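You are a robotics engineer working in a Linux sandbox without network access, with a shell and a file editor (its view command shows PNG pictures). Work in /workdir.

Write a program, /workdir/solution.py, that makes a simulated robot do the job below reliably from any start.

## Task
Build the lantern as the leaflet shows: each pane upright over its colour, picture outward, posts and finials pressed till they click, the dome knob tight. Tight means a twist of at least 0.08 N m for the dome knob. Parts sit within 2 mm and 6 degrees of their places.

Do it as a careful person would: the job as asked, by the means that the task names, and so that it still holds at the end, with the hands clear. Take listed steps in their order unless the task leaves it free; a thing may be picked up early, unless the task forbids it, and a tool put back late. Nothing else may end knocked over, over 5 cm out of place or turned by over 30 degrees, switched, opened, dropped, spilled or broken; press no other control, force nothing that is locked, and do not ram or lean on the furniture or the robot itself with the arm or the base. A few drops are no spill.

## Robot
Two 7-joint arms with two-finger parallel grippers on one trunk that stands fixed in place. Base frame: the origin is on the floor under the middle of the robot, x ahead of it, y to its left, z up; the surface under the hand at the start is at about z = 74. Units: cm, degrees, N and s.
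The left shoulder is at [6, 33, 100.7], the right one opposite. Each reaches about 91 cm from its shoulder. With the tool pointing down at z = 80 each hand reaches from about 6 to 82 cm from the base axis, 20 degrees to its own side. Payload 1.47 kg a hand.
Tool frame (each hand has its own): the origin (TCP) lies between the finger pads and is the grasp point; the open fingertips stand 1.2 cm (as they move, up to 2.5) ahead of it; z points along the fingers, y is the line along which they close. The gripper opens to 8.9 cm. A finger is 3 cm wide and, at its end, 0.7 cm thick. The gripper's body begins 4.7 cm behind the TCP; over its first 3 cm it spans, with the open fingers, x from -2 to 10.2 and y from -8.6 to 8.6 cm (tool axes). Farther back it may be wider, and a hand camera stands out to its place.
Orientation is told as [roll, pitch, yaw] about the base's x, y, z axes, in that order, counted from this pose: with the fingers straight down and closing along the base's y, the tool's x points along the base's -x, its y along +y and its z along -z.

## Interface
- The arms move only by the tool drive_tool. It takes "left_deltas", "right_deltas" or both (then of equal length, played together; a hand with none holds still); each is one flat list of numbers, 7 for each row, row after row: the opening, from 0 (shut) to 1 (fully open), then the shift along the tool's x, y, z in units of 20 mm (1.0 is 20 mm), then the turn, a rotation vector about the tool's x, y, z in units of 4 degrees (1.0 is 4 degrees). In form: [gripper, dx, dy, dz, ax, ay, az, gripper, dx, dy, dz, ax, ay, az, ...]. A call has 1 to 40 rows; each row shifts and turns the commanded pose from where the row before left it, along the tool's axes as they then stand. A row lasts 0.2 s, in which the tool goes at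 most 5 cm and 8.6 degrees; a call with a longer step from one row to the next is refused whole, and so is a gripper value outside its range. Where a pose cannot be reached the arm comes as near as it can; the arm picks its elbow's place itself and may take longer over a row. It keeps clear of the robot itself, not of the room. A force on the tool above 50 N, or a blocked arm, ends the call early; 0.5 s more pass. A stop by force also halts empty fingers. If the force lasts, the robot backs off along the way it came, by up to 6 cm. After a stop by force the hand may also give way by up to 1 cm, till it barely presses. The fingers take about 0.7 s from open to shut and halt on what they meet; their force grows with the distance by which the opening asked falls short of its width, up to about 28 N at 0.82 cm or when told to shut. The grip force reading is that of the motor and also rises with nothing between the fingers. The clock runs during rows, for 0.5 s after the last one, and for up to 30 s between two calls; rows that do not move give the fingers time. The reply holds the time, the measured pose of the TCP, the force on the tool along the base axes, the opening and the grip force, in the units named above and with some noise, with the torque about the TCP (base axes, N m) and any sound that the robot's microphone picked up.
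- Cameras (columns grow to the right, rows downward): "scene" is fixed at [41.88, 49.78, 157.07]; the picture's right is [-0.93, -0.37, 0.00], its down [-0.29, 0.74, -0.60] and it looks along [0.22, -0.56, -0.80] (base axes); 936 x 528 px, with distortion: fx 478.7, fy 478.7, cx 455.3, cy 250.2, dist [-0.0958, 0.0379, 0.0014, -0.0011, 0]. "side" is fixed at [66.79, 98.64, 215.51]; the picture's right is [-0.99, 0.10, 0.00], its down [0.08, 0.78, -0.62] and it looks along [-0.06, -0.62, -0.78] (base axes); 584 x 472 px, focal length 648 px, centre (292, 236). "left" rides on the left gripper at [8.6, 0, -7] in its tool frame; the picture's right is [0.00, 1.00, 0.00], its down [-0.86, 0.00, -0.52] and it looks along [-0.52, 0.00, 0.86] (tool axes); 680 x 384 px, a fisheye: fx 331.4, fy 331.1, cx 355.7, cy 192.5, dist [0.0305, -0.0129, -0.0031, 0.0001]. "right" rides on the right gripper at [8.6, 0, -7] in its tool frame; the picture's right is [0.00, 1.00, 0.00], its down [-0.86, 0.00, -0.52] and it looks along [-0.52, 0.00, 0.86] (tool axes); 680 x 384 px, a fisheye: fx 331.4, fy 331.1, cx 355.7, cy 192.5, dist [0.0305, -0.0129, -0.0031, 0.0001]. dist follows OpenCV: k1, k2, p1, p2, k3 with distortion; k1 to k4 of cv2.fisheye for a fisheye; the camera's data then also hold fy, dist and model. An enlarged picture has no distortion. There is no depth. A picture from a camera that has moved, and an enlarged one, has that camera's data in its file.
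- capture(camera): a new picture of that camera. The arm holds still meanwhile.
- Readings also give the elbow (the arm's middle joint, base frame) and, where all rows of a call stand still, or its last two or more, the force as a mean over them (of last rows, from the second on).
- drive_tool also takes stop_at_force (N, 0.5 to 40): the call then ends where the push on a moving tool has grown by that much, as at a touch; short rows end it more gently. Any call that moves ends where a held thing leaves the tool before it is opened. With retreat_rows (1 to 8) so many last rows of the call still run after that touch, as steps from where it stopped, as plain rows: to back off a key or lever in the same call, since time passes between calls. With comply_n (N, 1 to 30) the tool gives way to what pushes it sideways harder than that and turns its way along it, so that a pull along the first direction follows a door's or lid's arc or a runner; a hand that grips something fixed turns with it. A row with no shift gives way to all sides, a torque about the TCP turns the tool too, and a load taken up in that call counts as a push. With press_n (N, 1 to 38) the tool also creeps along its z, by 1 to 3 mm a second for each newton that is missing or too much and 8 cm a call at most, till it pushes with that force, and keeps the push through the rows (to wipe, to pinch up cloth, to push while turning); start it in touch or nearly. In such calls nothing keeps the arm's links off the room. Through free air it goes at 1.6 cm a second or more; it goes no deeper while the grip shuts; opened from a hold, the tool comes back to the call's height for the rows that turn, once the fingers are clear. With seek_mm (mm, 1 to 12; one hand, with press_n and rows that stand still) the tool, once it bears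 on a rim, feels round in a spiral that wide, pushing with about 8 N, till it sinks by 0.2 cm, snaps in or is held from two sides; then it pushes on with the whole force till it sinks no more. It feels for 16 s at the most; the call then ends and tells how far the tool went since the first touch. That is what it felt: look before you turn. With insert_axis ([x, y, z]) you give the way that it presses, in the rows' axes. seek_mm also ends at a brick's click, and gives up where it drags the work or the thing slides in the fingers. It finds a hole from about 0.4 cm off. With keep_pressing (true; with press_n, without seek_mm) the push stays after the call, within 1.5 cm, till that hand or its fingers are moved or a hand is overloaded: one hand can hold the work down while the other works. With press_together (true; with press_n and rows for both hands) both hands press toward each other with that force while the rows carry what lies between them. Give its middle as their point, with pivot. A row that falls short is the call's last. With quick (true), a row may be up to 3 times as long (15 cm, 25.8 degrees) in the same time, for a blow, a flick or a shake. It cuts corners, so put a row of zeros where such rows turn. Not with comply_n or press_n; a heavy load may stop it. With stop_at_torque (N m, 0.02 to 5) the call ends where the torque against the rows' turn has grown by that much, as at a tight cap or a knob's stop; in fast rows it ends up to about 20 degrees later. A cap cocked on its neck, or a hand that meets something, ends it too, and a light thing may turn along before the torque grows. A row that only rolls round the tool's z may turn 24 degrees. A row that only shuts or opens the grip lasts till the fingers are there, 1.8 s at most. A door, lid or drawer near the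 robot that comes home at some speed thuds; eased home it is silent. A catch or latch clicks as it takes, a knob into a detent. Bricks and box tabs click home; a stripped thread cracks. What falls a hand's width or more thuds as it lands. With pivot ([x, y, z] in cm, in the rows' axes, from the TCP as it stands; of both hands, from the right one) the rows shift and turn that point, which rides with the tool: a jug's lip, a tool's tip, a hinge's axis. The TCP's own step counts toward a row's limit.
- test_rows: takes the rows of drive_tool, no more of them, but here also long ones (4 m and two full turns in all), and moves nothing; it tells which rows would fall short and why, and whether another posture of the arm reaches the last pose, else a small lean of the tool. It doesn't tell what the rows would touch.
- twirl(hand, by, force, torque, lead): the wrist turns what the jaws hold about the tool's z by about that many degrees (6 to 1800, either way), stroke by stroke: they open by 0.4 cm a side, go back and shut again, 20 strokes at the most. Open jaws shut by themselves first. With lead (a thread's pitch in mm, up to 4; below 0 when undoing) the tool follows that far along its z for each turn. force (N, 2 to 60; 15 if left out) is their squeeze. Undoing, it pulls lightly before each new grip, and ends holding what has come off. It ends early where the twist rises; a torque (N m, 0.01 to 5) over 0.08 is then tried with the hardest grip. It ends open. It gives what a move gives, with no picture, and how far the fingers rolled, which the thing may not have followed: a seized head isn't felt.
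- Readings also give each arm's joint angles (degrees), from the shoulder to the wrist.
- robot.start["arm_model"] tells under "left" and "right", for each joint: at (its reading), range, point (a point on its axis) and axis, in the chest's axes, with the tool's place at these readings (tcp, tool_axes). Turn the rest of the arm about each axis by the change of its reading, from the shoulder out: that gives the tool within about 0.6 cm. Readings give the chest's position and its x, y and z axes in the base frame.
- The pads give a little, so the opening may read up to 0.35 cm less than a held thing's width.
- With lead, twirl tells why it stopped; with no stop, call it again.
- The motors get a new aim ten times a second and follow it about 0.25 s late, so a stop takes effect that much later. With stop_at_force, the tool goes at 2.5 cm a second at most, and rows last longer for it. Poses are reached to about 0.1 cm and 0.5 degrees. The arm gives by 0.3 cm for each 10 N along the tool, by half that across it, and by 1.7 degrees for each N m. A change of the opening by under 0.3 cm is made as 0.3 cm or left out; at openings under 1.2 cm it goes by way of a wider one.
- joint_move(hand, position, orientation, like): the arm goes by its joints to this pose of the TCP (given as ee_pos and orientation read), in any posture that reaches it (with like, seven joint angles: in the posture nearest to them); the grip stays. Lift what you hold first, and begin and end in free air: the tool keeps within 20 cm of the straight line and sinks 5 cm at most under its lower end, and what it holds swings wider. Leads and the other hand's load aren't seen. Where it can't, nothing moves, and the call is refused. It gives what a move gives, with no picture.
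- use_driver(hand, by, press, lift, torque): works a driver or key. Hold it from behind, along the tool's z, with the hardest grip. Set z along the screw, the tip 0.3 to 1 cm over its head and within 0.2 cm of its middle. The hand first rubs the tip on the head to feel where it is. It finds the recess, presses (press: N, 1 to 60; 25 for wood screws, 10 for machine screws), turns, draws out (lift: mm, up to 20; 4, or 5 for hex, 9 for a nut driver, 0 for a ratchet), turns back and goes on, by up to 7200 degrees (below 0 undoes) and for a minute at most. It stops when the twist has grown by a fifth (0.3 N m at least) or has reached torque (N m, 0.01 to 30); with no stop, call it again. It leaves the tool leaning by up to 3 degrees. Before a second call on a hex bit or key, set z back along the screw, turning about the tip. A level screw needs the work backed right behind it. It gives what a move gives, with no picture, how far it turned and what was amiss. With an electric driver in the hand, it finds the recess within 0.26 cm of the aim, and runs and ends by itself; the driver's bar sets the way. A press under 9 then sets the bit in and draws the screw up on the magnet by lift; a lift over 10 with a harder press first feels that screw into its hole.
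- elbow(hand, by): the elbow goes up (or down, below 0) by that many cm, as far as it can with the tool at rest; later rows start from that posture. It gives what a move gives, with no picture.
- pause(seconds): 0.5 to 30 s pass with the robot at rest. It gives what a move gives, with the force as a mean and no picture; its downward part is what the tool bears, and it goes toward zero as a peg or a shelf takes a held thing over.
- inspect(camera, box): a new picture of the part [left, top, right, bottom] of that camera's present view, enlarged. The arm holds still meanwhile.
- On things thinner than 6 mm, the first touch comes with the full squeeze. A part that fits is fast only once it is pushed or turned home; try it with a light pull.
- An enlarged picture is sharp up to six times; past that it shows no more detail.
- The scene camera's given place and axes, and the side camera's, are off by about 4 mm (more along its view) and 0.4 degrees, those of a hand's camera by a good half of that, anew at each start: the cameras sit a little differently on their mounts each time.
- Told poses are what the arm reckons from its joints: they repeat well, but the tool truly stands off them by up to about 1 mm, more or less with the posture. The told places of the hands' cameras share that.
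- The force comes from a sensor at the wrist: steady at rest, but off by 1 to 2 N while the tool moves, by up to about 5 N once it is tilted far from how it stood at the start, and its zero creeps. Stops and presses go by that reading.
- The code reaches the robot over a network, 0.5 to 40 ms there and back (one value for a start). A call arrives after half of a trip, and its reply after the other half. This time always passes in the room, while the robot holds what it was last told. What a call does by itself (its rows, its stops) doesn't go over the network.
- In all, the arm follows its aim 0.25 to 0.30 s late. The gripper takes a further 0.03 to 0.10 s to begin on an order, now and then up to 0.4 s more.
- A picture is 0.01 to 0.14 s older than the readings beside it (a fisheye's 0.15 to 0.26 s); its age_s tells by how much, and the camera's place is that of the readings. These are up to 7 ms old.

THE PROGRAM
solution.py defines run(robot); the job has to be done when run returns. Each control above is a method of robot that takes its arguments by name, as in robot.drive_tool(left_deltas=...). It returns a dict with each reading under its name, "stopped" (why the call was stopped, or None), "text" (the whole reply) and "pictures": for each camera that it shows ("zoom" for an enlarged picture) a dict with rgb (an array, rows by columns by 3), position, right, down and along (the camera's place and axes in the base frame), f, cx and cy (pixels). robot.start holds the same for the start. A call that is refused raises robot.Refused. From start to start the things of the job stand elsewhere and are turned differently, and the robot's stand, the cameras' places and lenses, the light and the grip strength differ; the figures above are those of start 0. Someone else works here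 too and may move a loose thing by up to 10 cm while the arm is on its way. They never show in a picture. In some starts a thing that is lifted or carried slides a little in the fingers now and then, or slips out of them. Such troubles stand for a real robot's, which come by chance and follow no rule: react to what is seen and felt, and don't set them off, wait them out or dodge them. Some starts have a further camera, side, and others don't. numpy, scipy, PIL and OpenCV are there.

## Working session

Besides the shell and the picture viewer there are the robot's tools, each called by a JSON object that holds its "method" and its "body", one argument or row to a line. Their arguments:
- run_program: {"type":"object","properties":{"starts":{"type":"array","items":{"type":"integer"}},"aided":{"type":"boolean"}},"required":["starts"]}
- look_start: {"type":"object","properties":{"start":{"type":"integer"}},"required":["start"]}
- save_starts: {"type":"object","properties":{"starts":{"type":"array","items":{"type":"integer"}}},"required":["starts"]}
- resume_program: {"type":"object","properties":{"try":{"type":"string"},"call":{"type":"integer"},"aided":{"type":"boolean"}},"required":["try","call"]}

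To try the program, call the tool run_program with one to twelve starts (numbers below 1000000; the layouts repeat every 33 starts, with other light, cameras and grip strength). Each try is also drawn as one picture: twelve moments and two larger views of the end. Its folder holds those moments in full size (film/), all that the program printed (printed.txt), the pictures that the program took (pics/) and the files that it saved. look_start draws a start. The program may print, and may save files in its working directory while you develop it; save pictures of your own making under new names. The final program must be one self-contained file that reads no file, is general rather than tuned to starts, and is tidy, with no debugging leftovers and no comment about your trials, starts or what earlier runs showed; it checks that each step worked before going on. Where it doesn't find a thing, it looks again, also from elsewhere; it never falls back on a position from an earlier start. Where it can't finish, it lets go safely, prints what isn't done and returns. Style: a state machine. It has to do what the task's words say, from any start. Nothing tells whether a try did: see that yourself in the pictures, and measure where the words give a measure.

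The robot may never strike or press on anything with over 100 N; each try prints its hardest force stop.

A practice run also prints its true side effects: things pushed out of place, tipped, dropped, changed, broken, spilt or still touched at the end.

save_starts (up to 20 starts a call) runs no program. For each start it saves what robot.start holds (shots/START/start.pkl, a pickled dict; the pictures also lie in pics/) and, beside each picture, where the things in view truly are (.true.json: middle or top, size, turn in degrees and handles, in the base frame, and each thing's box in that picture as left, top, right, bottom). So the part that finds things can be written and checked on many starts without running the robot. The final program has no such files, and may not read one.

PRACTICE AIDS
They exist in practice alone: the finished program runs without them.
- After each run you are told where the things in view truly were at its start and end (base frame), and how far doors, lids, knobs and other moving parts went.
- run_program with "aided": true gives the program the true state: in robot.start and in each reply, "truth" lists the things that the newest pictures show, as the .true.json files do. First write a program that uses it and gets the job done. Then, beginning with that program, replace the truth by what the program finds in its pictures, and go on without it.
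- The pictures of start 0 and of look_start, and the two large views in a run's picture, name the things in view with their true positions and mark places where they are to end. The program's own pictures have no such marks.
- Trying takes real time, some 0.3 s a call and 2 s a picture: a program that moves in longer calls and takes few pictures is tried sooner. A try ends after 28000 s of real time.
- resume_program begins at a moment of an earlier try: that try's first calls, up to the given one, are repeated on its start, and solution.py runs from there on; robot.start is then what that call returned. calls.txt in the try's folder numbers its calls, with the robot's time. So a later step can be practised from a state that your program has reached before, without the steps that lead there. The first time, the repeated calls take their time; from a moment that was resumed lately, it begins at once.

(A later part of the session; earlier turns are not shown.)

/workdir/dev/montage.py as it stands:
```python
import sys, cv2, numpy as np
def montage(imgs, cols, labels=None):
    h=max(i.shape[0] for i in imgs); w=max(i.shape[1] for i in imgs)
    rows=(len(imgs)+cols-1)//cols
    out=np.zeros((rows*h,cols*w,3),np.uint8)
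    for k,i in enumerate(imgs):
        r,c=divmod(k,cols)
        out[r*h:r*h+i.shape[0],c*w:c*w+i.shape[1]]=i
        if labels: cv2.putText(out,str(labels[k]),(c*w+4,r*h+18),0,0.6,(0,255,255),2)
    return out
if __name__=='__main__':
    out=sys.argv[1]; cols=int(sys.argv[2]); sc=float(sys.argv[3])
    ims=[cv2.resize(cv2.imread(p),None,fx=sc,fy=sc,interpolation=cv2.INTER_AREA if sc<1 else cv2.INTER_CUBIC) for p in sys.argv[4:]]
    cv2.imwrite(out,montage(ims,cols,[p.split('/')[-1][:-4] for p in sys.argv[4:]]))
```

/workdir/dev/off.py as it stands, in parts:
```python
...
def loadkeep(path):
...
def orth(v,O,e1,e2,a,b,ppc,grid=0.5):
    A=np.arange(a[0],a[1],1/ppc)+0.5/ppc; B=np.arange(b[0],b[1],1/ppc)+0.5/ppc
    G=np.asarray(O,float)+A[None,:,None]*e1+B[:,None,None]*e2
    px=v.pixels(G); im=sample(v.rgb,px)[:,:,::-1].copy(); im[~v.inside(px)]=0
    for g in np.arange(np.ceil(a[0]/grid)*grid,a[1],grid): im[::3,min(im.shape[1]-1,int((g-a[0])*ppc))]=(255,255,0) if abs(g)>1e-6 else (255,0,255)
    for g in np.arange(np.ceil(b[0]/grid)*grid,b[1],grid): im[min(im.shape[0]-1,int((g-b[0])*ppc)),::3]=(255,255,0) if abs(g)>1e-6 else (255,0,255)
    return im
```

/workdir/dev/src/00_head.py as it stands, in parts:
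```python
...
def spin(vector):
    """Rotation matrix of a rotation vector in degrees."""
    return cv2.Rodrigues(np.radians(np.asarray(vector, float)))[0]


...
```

View /workdir/view/a.png

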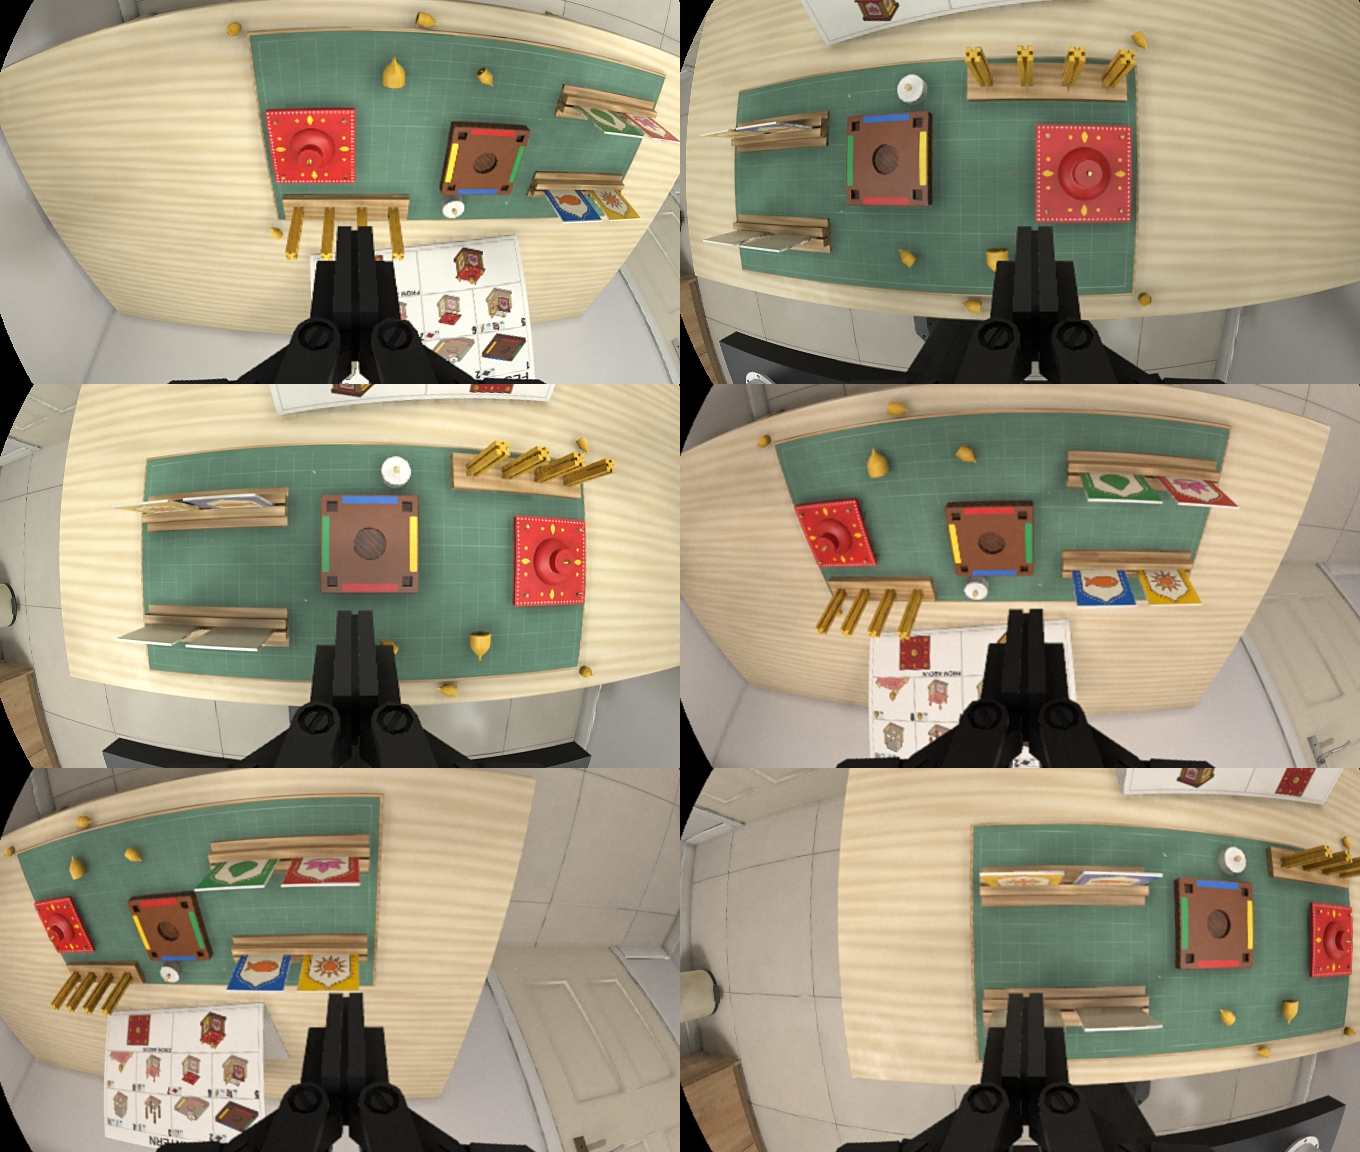

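View /workdir/view/b.png

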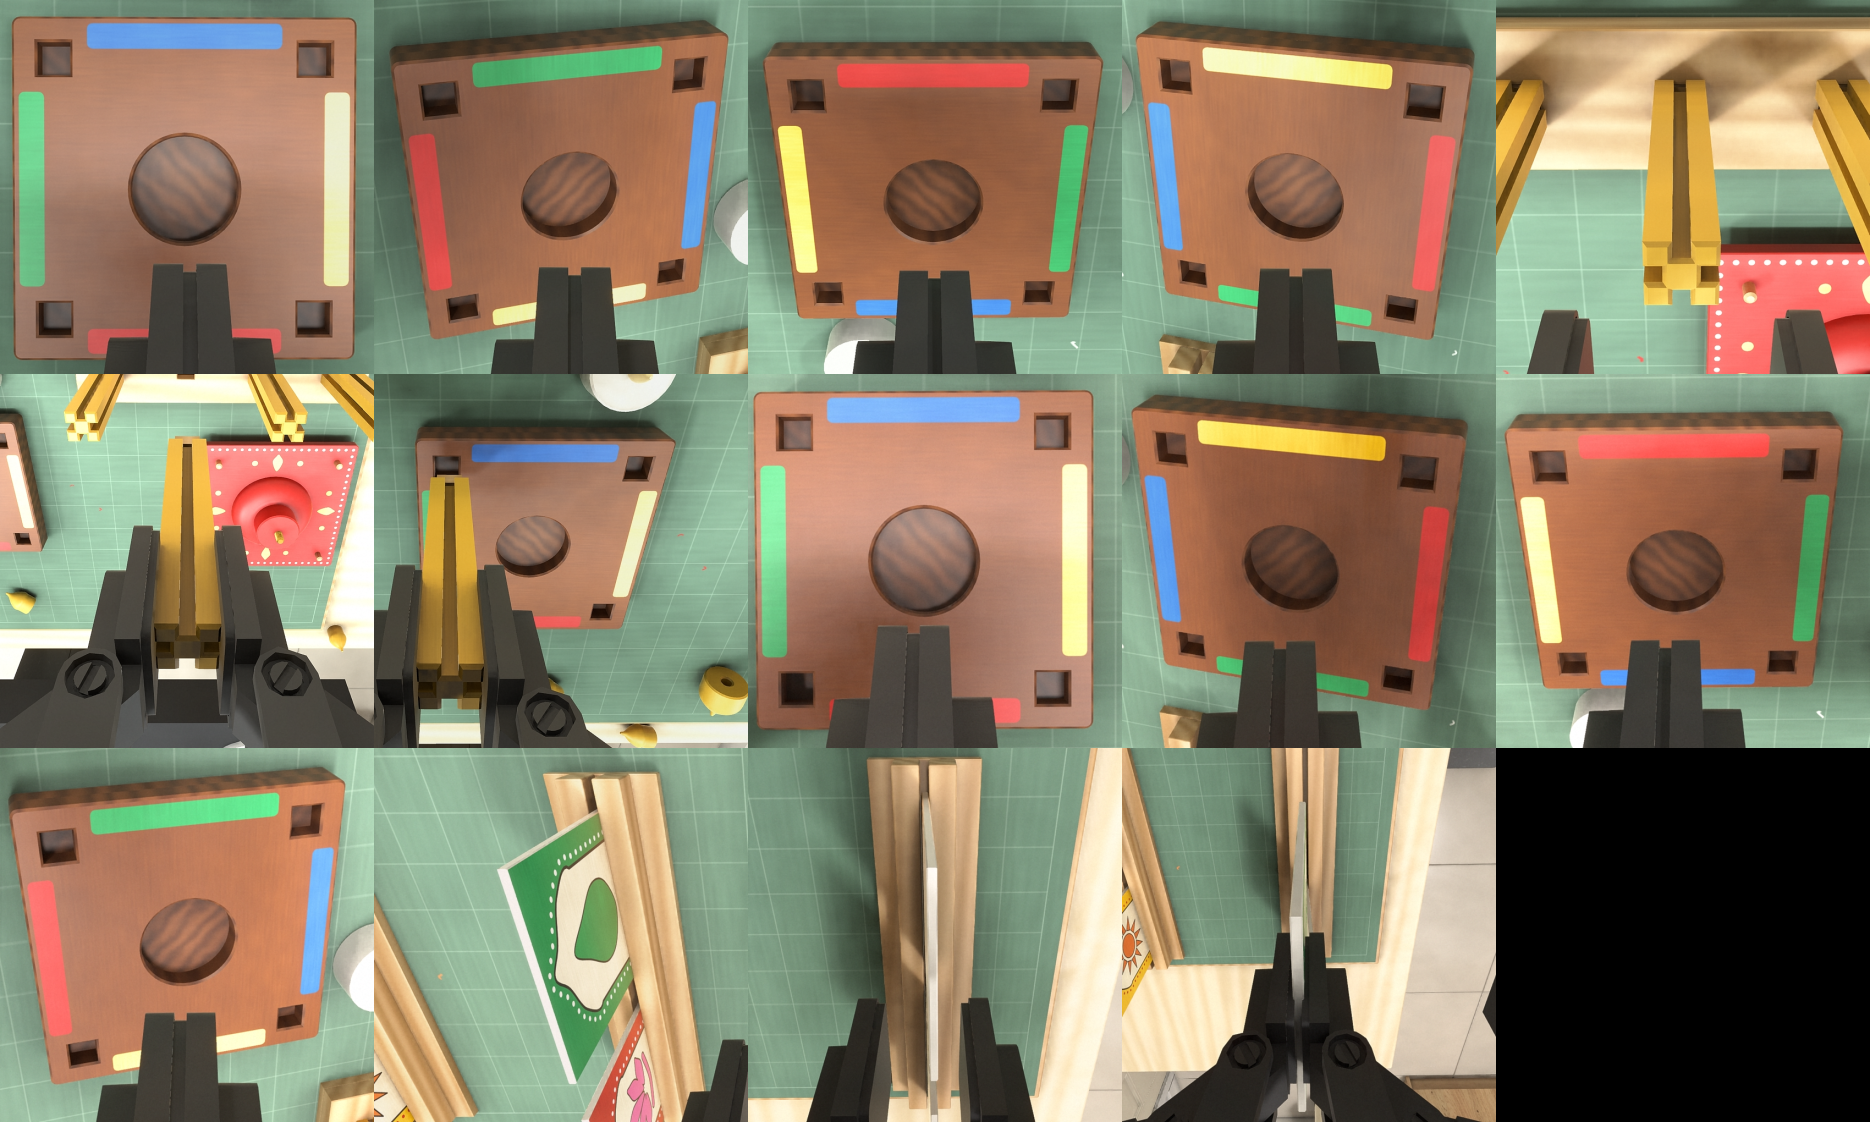

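```bash
cd /workdir; cat > /tmp/a.py <<'E'
import sys; sys.path.insert(0,'/workdir/dev')
from off import *
ims=[]
for s in (103,118,122,125,130,131):
    vs,d=loadkeep(f'runs/019_start{s}/keep/gather.pkl')
    for hand in ('right','left'):
        w=[v for v,m in zip(vs,d['views']) if m['tag']=='wide' and m['hand']==hand]
        for v in w:
            p=v.rgb.reshape(-1,3).astype(float)+1
            m=(p[:,1]>1.15*p[:,0])&(p[:,1]>p[:,2])&(p[:,1]>50)
            med=np.median(p[m],0); print(s,hand,m.mean().round(2),med,(med/med[1]),end=' | ')
        print()
        ims.append(w[1 if hand=='right' else 0].rgb[:,:,::-1])
cv2.imwrite('view/a.png',montage(ims,3))
E
python3 /tmp/a.py
```

```text
103 right 0.16 [101. 132. 109.] [0.765 1.    0.826] | 103 right 0.2 [ 86. 113.  94.] [0.761 1.    0.832] | 103 right 0.23 [100. 131. 108.] [0.763 1.    0.824] | 
103 left 0.17 [ 96. 120. 100.] [0.8   1.    0.833] | 103 left 0.13 [ 98. 124. 103.] [0.79  1.    0.831] | 103 left 0.19 [100. 126. 104.] [0.794 1.    0.825] | 
118 right 0.11 [105. 134. 111.] [0.784 1.    0.828] | 118 right 0.18 [ 98. 125. 103.] [0.784 1.    0.824] | 118 right 0.22 [100. 127. 105.] [0.787 1.    0.827] | 
118 left 0.13 [109. 140. 116.] [0.779 1.    0.829] | 118 left 0.1 [104. 133. 111.] [0.782 1.    0.835] | 118 left 0.19 [102. 130. 109.] [0.785 1.    0.838] | 
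122 right 0.07 [121. 141. 110.] [0.858 1.    0.78 ] | 122 right 0.09 [126. 146. 113.] [0.863 1.    0.774] | 122 right 0.1 [116. 136. 105.] [0.853 1.    0.772] | 
122 left 0.11 [106. 132. 106.] [0.803 1.    0.803] | 122 left 0.08 [ 99. 123.  99.] [0.805 1.    0.805] | 122 left 0.16 [104. 129. 104.] [0.806 1.    0.806] | 
125 right 0.11 [116. 144. 123.] [0.806 1.    0.854] | 125 right 0.18 [119. 148. 126.] [0.804 1.    0.851] | 125 right 0.23 [115. 143. 121.] [0.804 1.    0.846] | 
125 left 0.12 [117. 147. 125.] [0.796 1.    0.85 ] | 125 left 0.1 [110. 137. 116.] [0.803 1.    0.847] | 125 left 0.19 [113. 141. 119.] [0.801 1.    0.844] | 
130 right 0.15 [ 93. 122. 105.] [0.762 1.    0.861] | 130 right 0.22 [ 86. 112.  97.] [0.768 1.    0.866] | 130 right 0.24 [ 84. 109.  94.] [0.771 1.    0.862] | 
130 left 0.14 [103. 127. 106.] [0.811 1.    0.835] | 130 left 0.09 [104. 128. 106.] [0.812 1.    0.828] | 130 left 0.17 [100. 123. 102.] [0.813 1.    0.829] | 
131 right 0.14 [111. 139. 115.] [0.799 1.    0.827] | 131 right 0.2 [103. 129. 107.] [0.798 1.    0.829] | 131 right 0.23 [105. 131. 109.] [0.802 1.    0.832] | 
131 left 0.15 [113. 143. 119.] [0.79  1.    0.832] | 131 left 0.11 [121. 153. 128.] [0.791 1.    0.837] | 131 left 0.19 [128. 160. 134.] [0.8   1.    0.838] | 
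```

View /workdir/view/a.png

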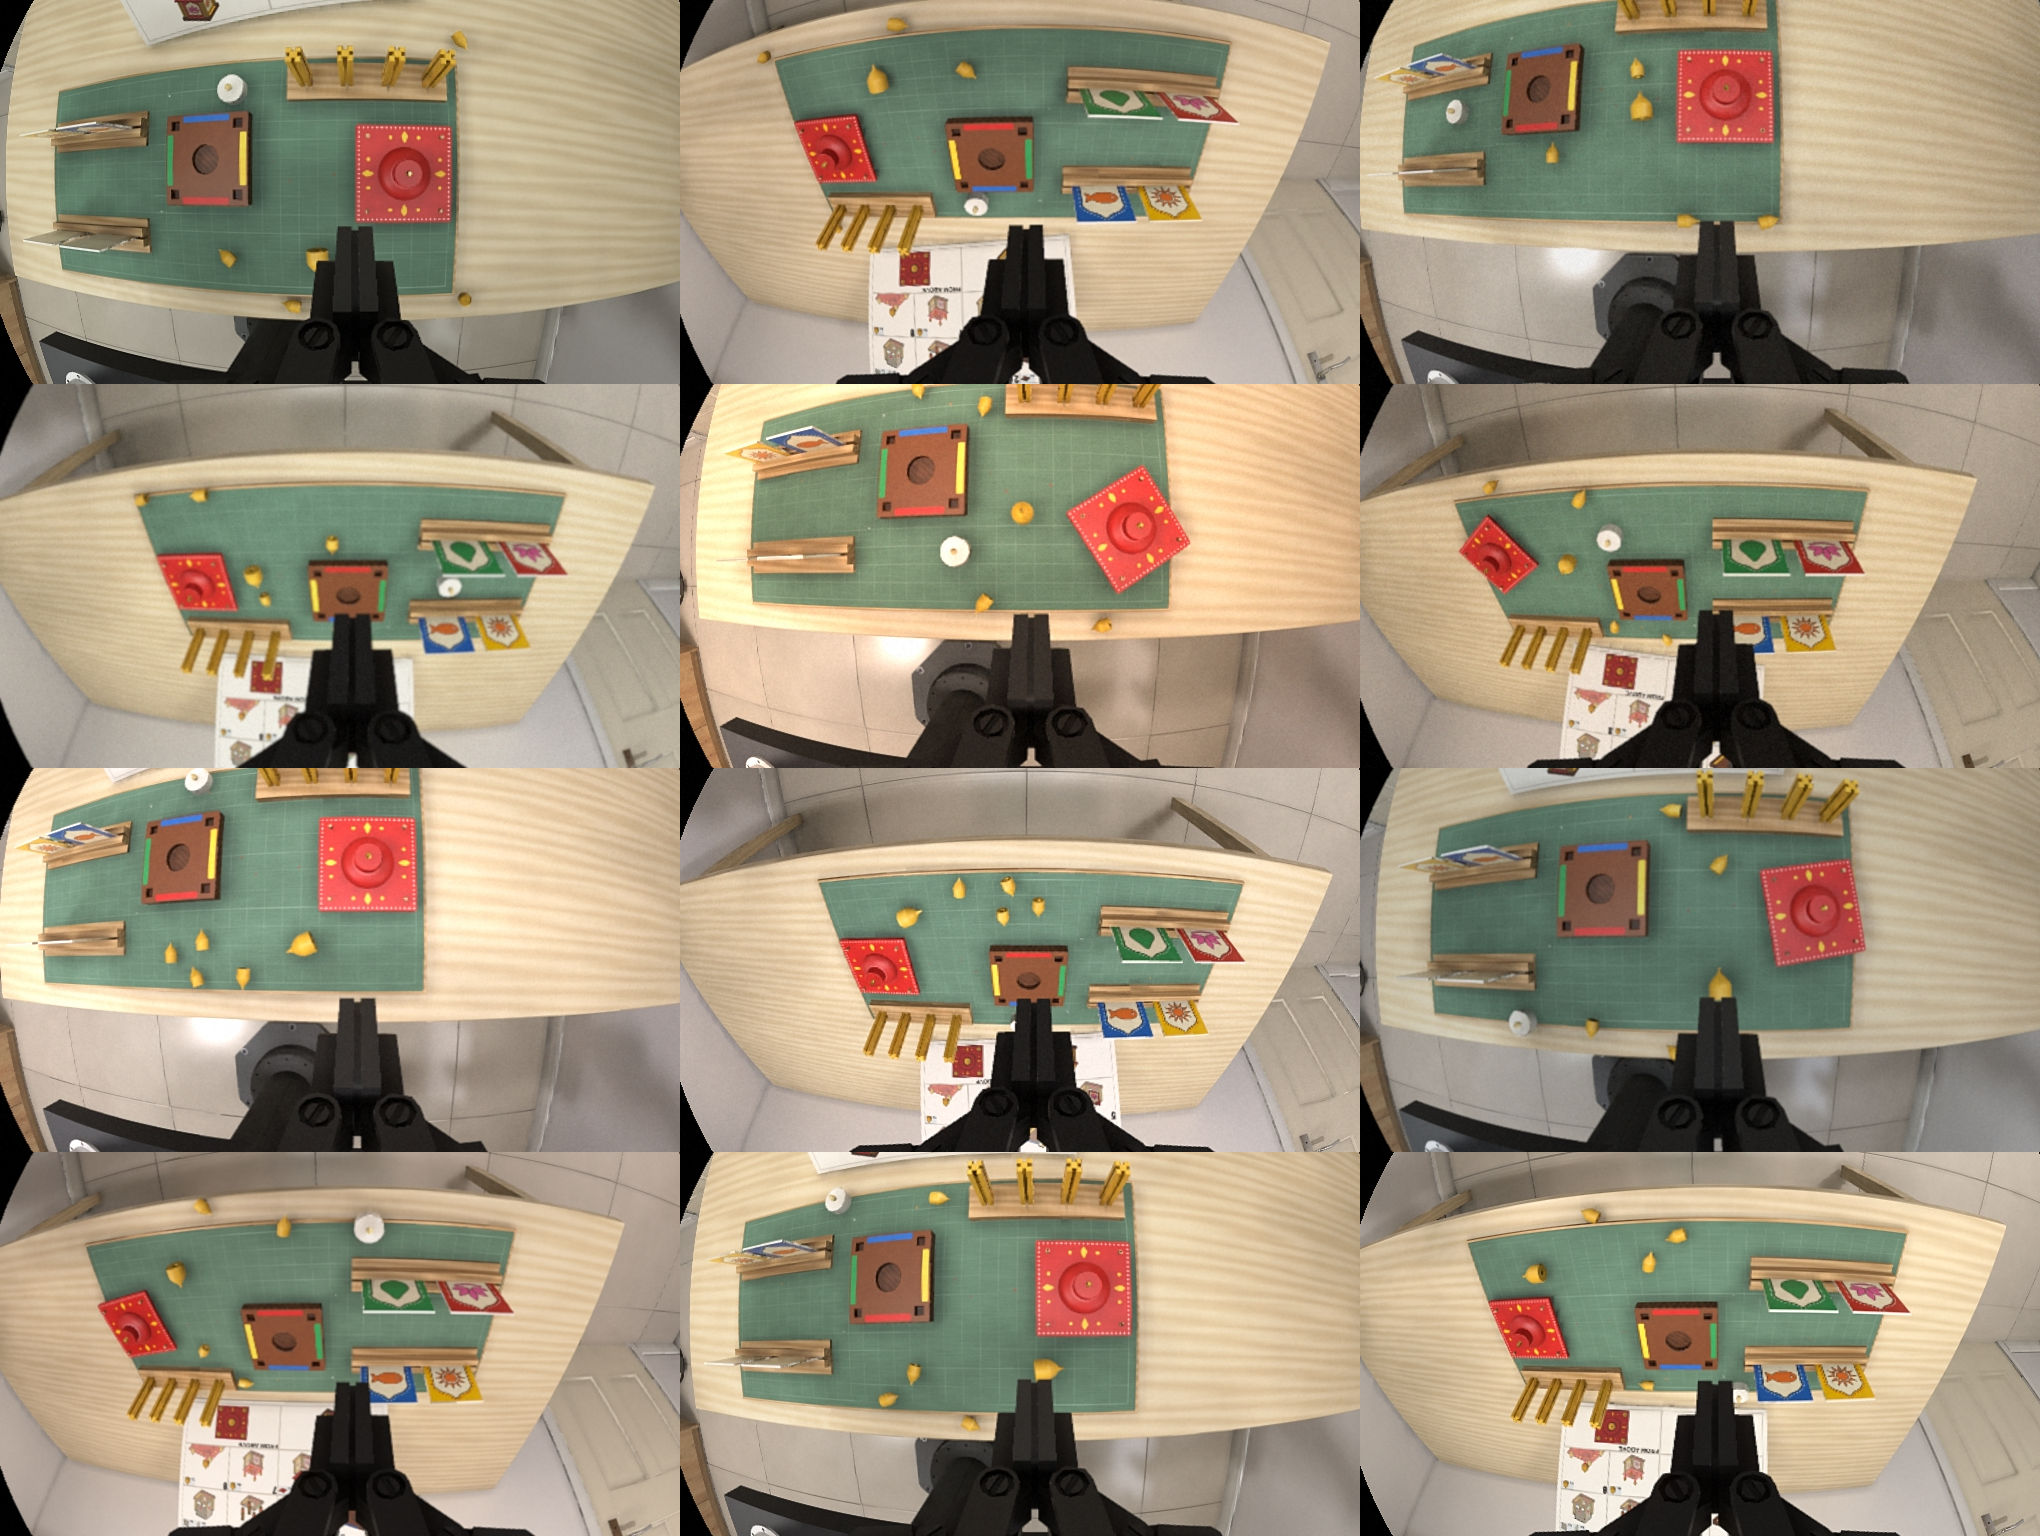

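```bash
cd /workdir; cat > /tmp/a.py <<'E'
import sys; sys.path.insert(0,'/workdir/dev')
from off import *
def ramp(v,a,b): return np.clip((v-a)/(b-a),0,1)
def tints(rgb):
    p=rgb.reshape(-1,3).astype(float)+1
    return p
def bal(views):
    p=np.concatenate([v.rgb.reshape(-1,3) for v in views]).astype(float)
    m=(p[:,1]>1.07*p[:,0])&(p[:,1]>1.07*p[:,2])&(p[:,1]>50)
    med=np.median(p[m],0); return np.array([.79,1,.83])*med[1]/med
def maps(rgb,gain):
    im=cv2.GaussianBlur(rgb.astype(np.float32),(0,0),0.8)*gain.astype(np.float32)/255
    top=im.max(-1); r,g,b=np.moveaxis(im/(top[...,None]+0.04),-1,0)
    return dict(gold=ramp(np.minimum(r,g)-b,.25,.38),red=ramp(r-g-1.5*np.maximum(g-b,0),.22,.38),blue=ramp(b-r,.15,.3)*ramp(b-g,0,.1),
      green=ramp(g-r,.25,.36)*ramp(g-b,0,.1),mat=ramp(g-r,.03,.1)*ramp(g-b,0,.05),white=ramp(np.ptp([r,g,b],axis=0),.15,.07)*ramp(top,.3,.5),
      brown=ramp(r-g,.15,.22)*ramp(r-g-1.5*np.maximum(g-b,0),.38,.22),wood=ramp(r-b,.08,.16)*ramp(r-g,-.05,0)*ramp(r-g,.35,.25)*ramp(top,.3,.5))
ims=[]
for s in (103,122,125,130):
    vs,d=loadkeep(f'runs/019_start{s}/keep/gather.pkl')
    for hand,k in (('right',1),('left',0)):
        w=[v for v,m in zip(vs,d['views']) if m['tag']=='wide' and m['hand']==hand]
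        M=maps(w[k].rgb,bal(w))
        cols=dict(mat=(0,60,0),wood=(70,70,70),brown=(0,50,110),white=(255,255,255),green=(0,255,0),blue=(255,0,0),red=(0,0,255),gold=(0,255,255))
        o=np.zeros(w[k].rgb.shape)
        for n,c in cols.items(): o=o*(1-M[n][...,None])+M[n][...,None]*np.array(c)
        ims.append(o.astype(np.uint8))
cv2.imwrite('view/a.png',montage(ims,2))
ims=[]
for s in (103,122,125,130):
    vs,d=loadkeep(f'runs/019_start{s}/keep/gather.pkl')
    for v,m in zip(vs,d['views']):
        if m['tag']=='post_held': ims.append(cv2.resize(v.rgb[70:230,260:420,::-1],None,fx=2.4,fy=2.4,interpolation=cv2.INTER_CUBIC)); ims.append(cv2.resize(v.rgb[430:630,240:440,::-1],(384,384),interpolation=cv2.INTER_CUBIC))
        if m['tag']=='pane_held': ims.append(cv2.resize(v.rgb[60:380,250:410,::-1],None,fx=1.2,fy=1.2,interpolation=cv2.INTER_CUBIC)); ims.append(cv2.resize(v.rgb[360:680,250:410,::-1],None,fx=1.2,fy=1.2,interpolation=cv2.INTER_CUBIC))
cv2.imwrite('view/b.png',montage(ims,4))
E
python3 /tmp/a.py
```

```text
(no output)
```

View /workdir/view/a.png

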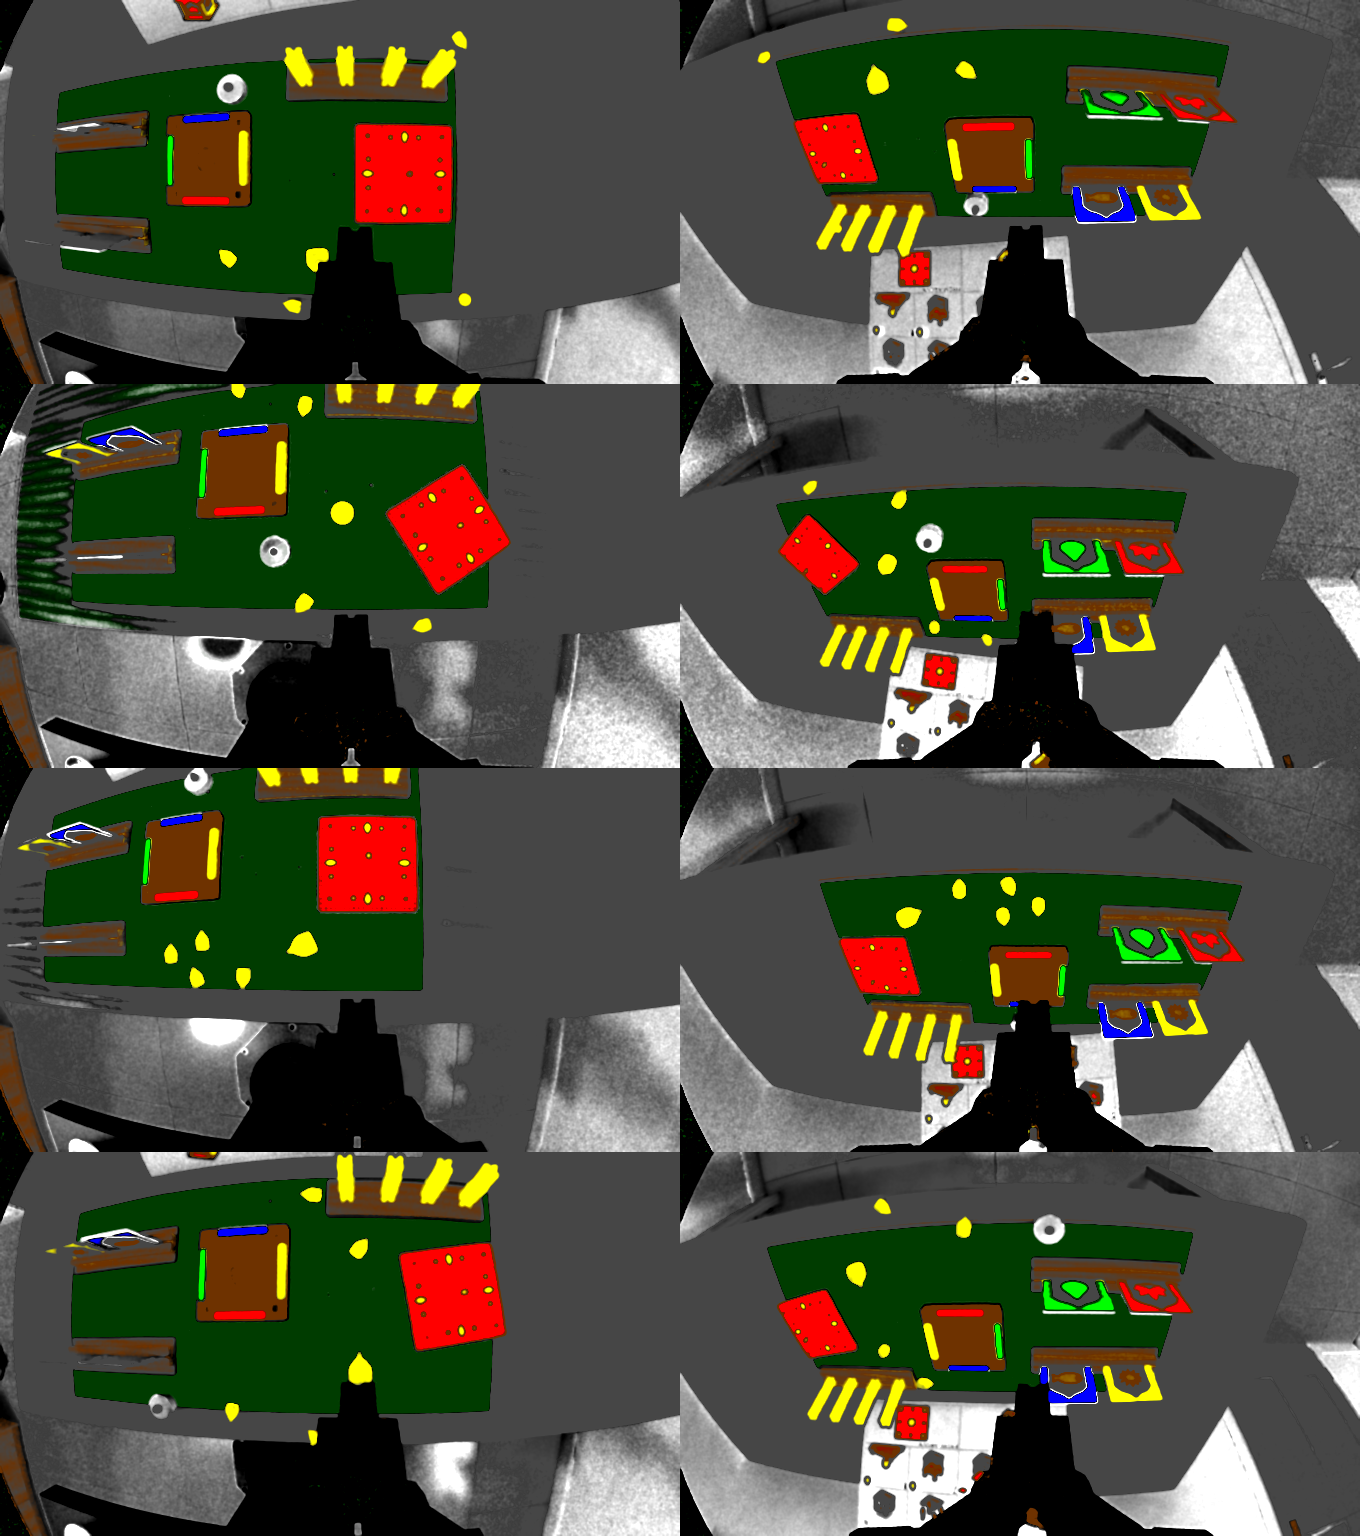

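View /workdir/view/b.png

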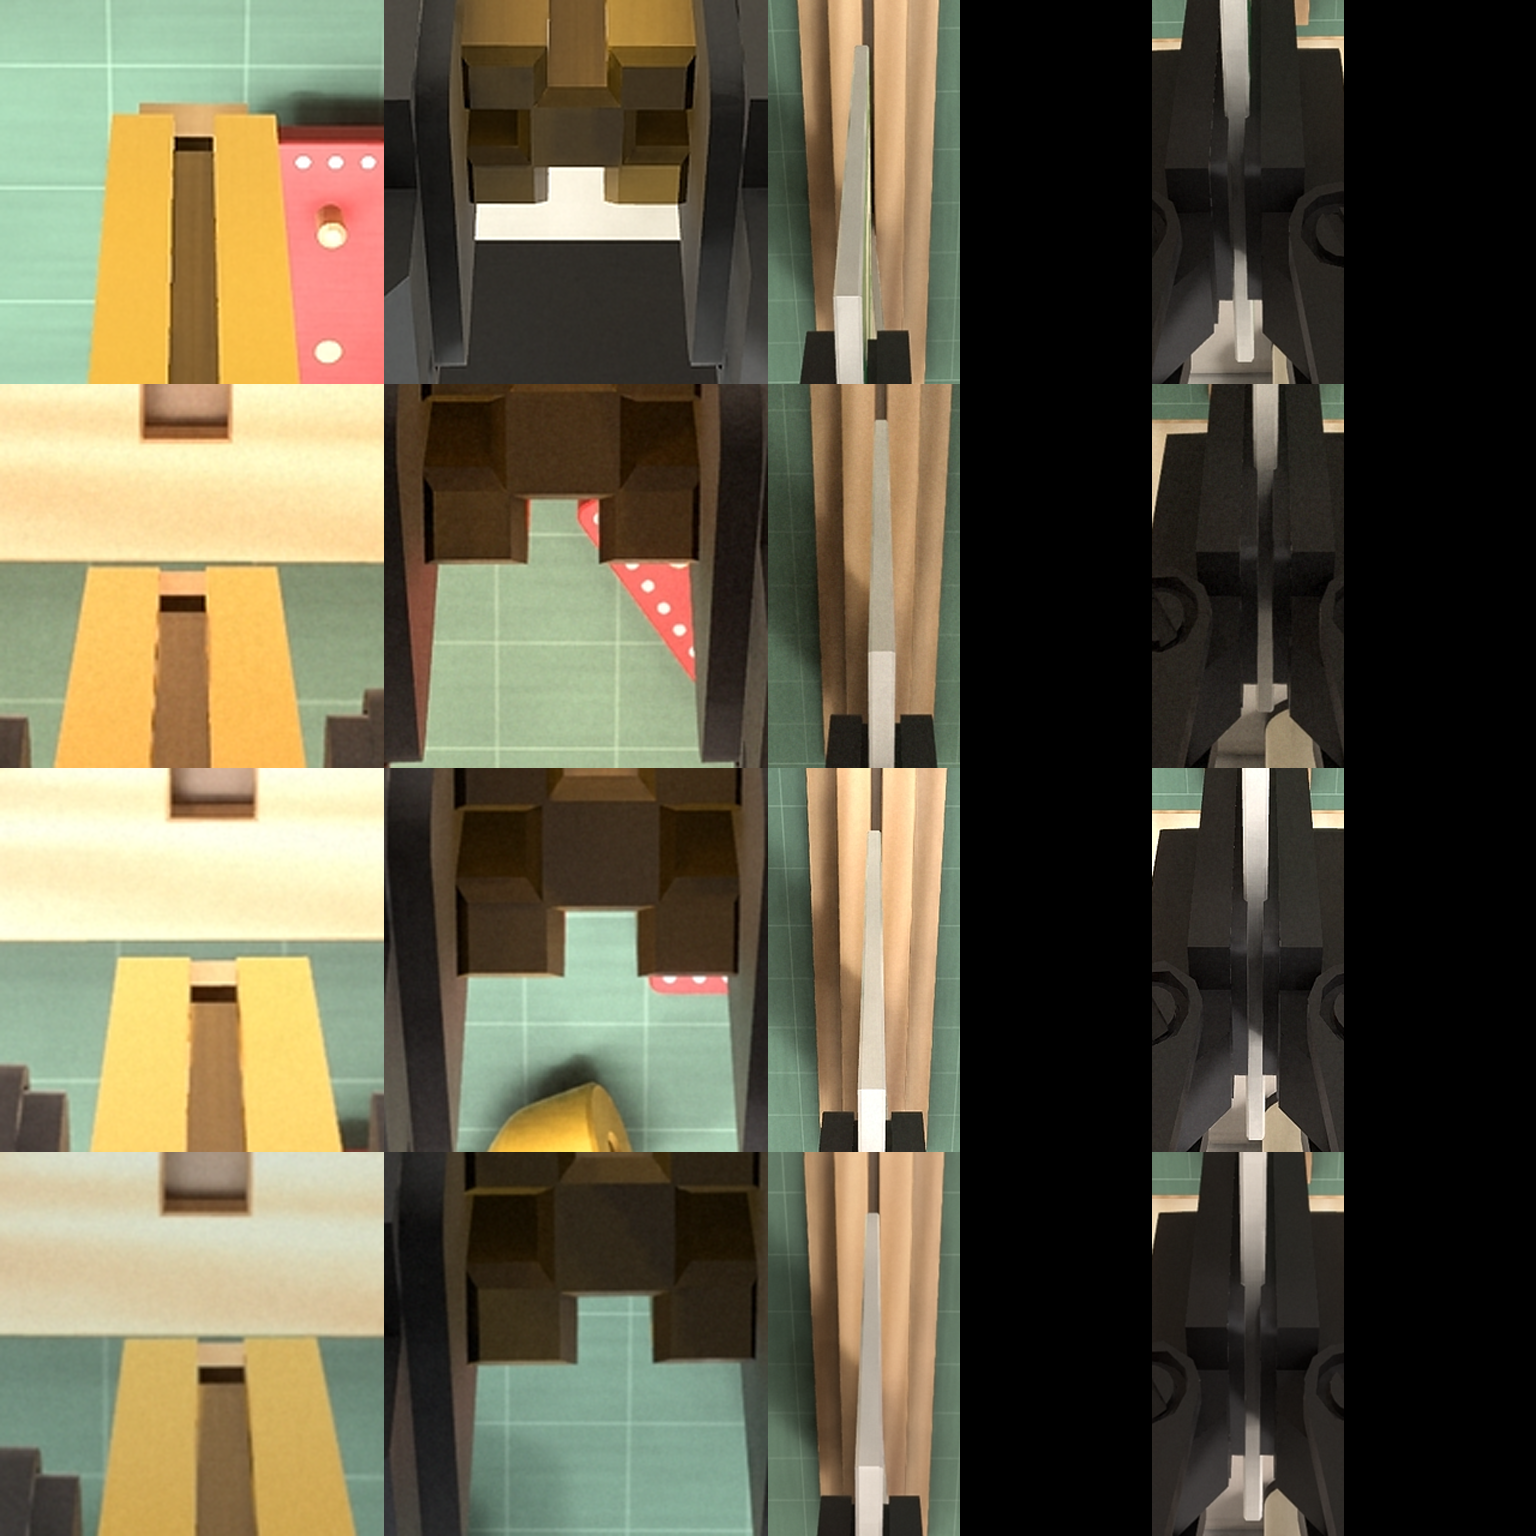

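```bash
cd /workdir; cat > /tmp/a.py <<'E'
import sys; sys.path.insert(0,'/workdir/dev')
from off import *
ims=[]
vs,d=loadkeep(f'runs/019_start103/keep/gather.pkl'); b=d['base']
T={m['tag']:v for v,m in zip(vs,d['views'])}
v=T['pane_look']
c=np.array([b[0]-11.15,b[1]+16.3,75.4]); up=spin([0,-2,0])@Z
ims.append(orth(v,c+up*9.9,-Y,-up,(-5,5),(-1,10),55,1))
v=T['post_hover']; c=np.array([b[0]+10,b[1]-18.9,86.3])
ims.append(orth(v,c,-Y,-X,(-1.5,1.5),(-1.5,1.5),200,0.5))
vs,d=loadkeep('runs/016_start2/keep/top.pkl')
for v in vs[:4]: ims.append(cv2.resize(v.rgb[:,:,::-1],(600,600)))
cv2.imwrite('view/a.png',montage(ims,3))
print(len(vs),[k for k in d if k!='views'])
E
python3 /tmp/a.py; grep -n "test_rows" -r dev/exp runs/*/printed.txt | head
```

```text
6 []
```

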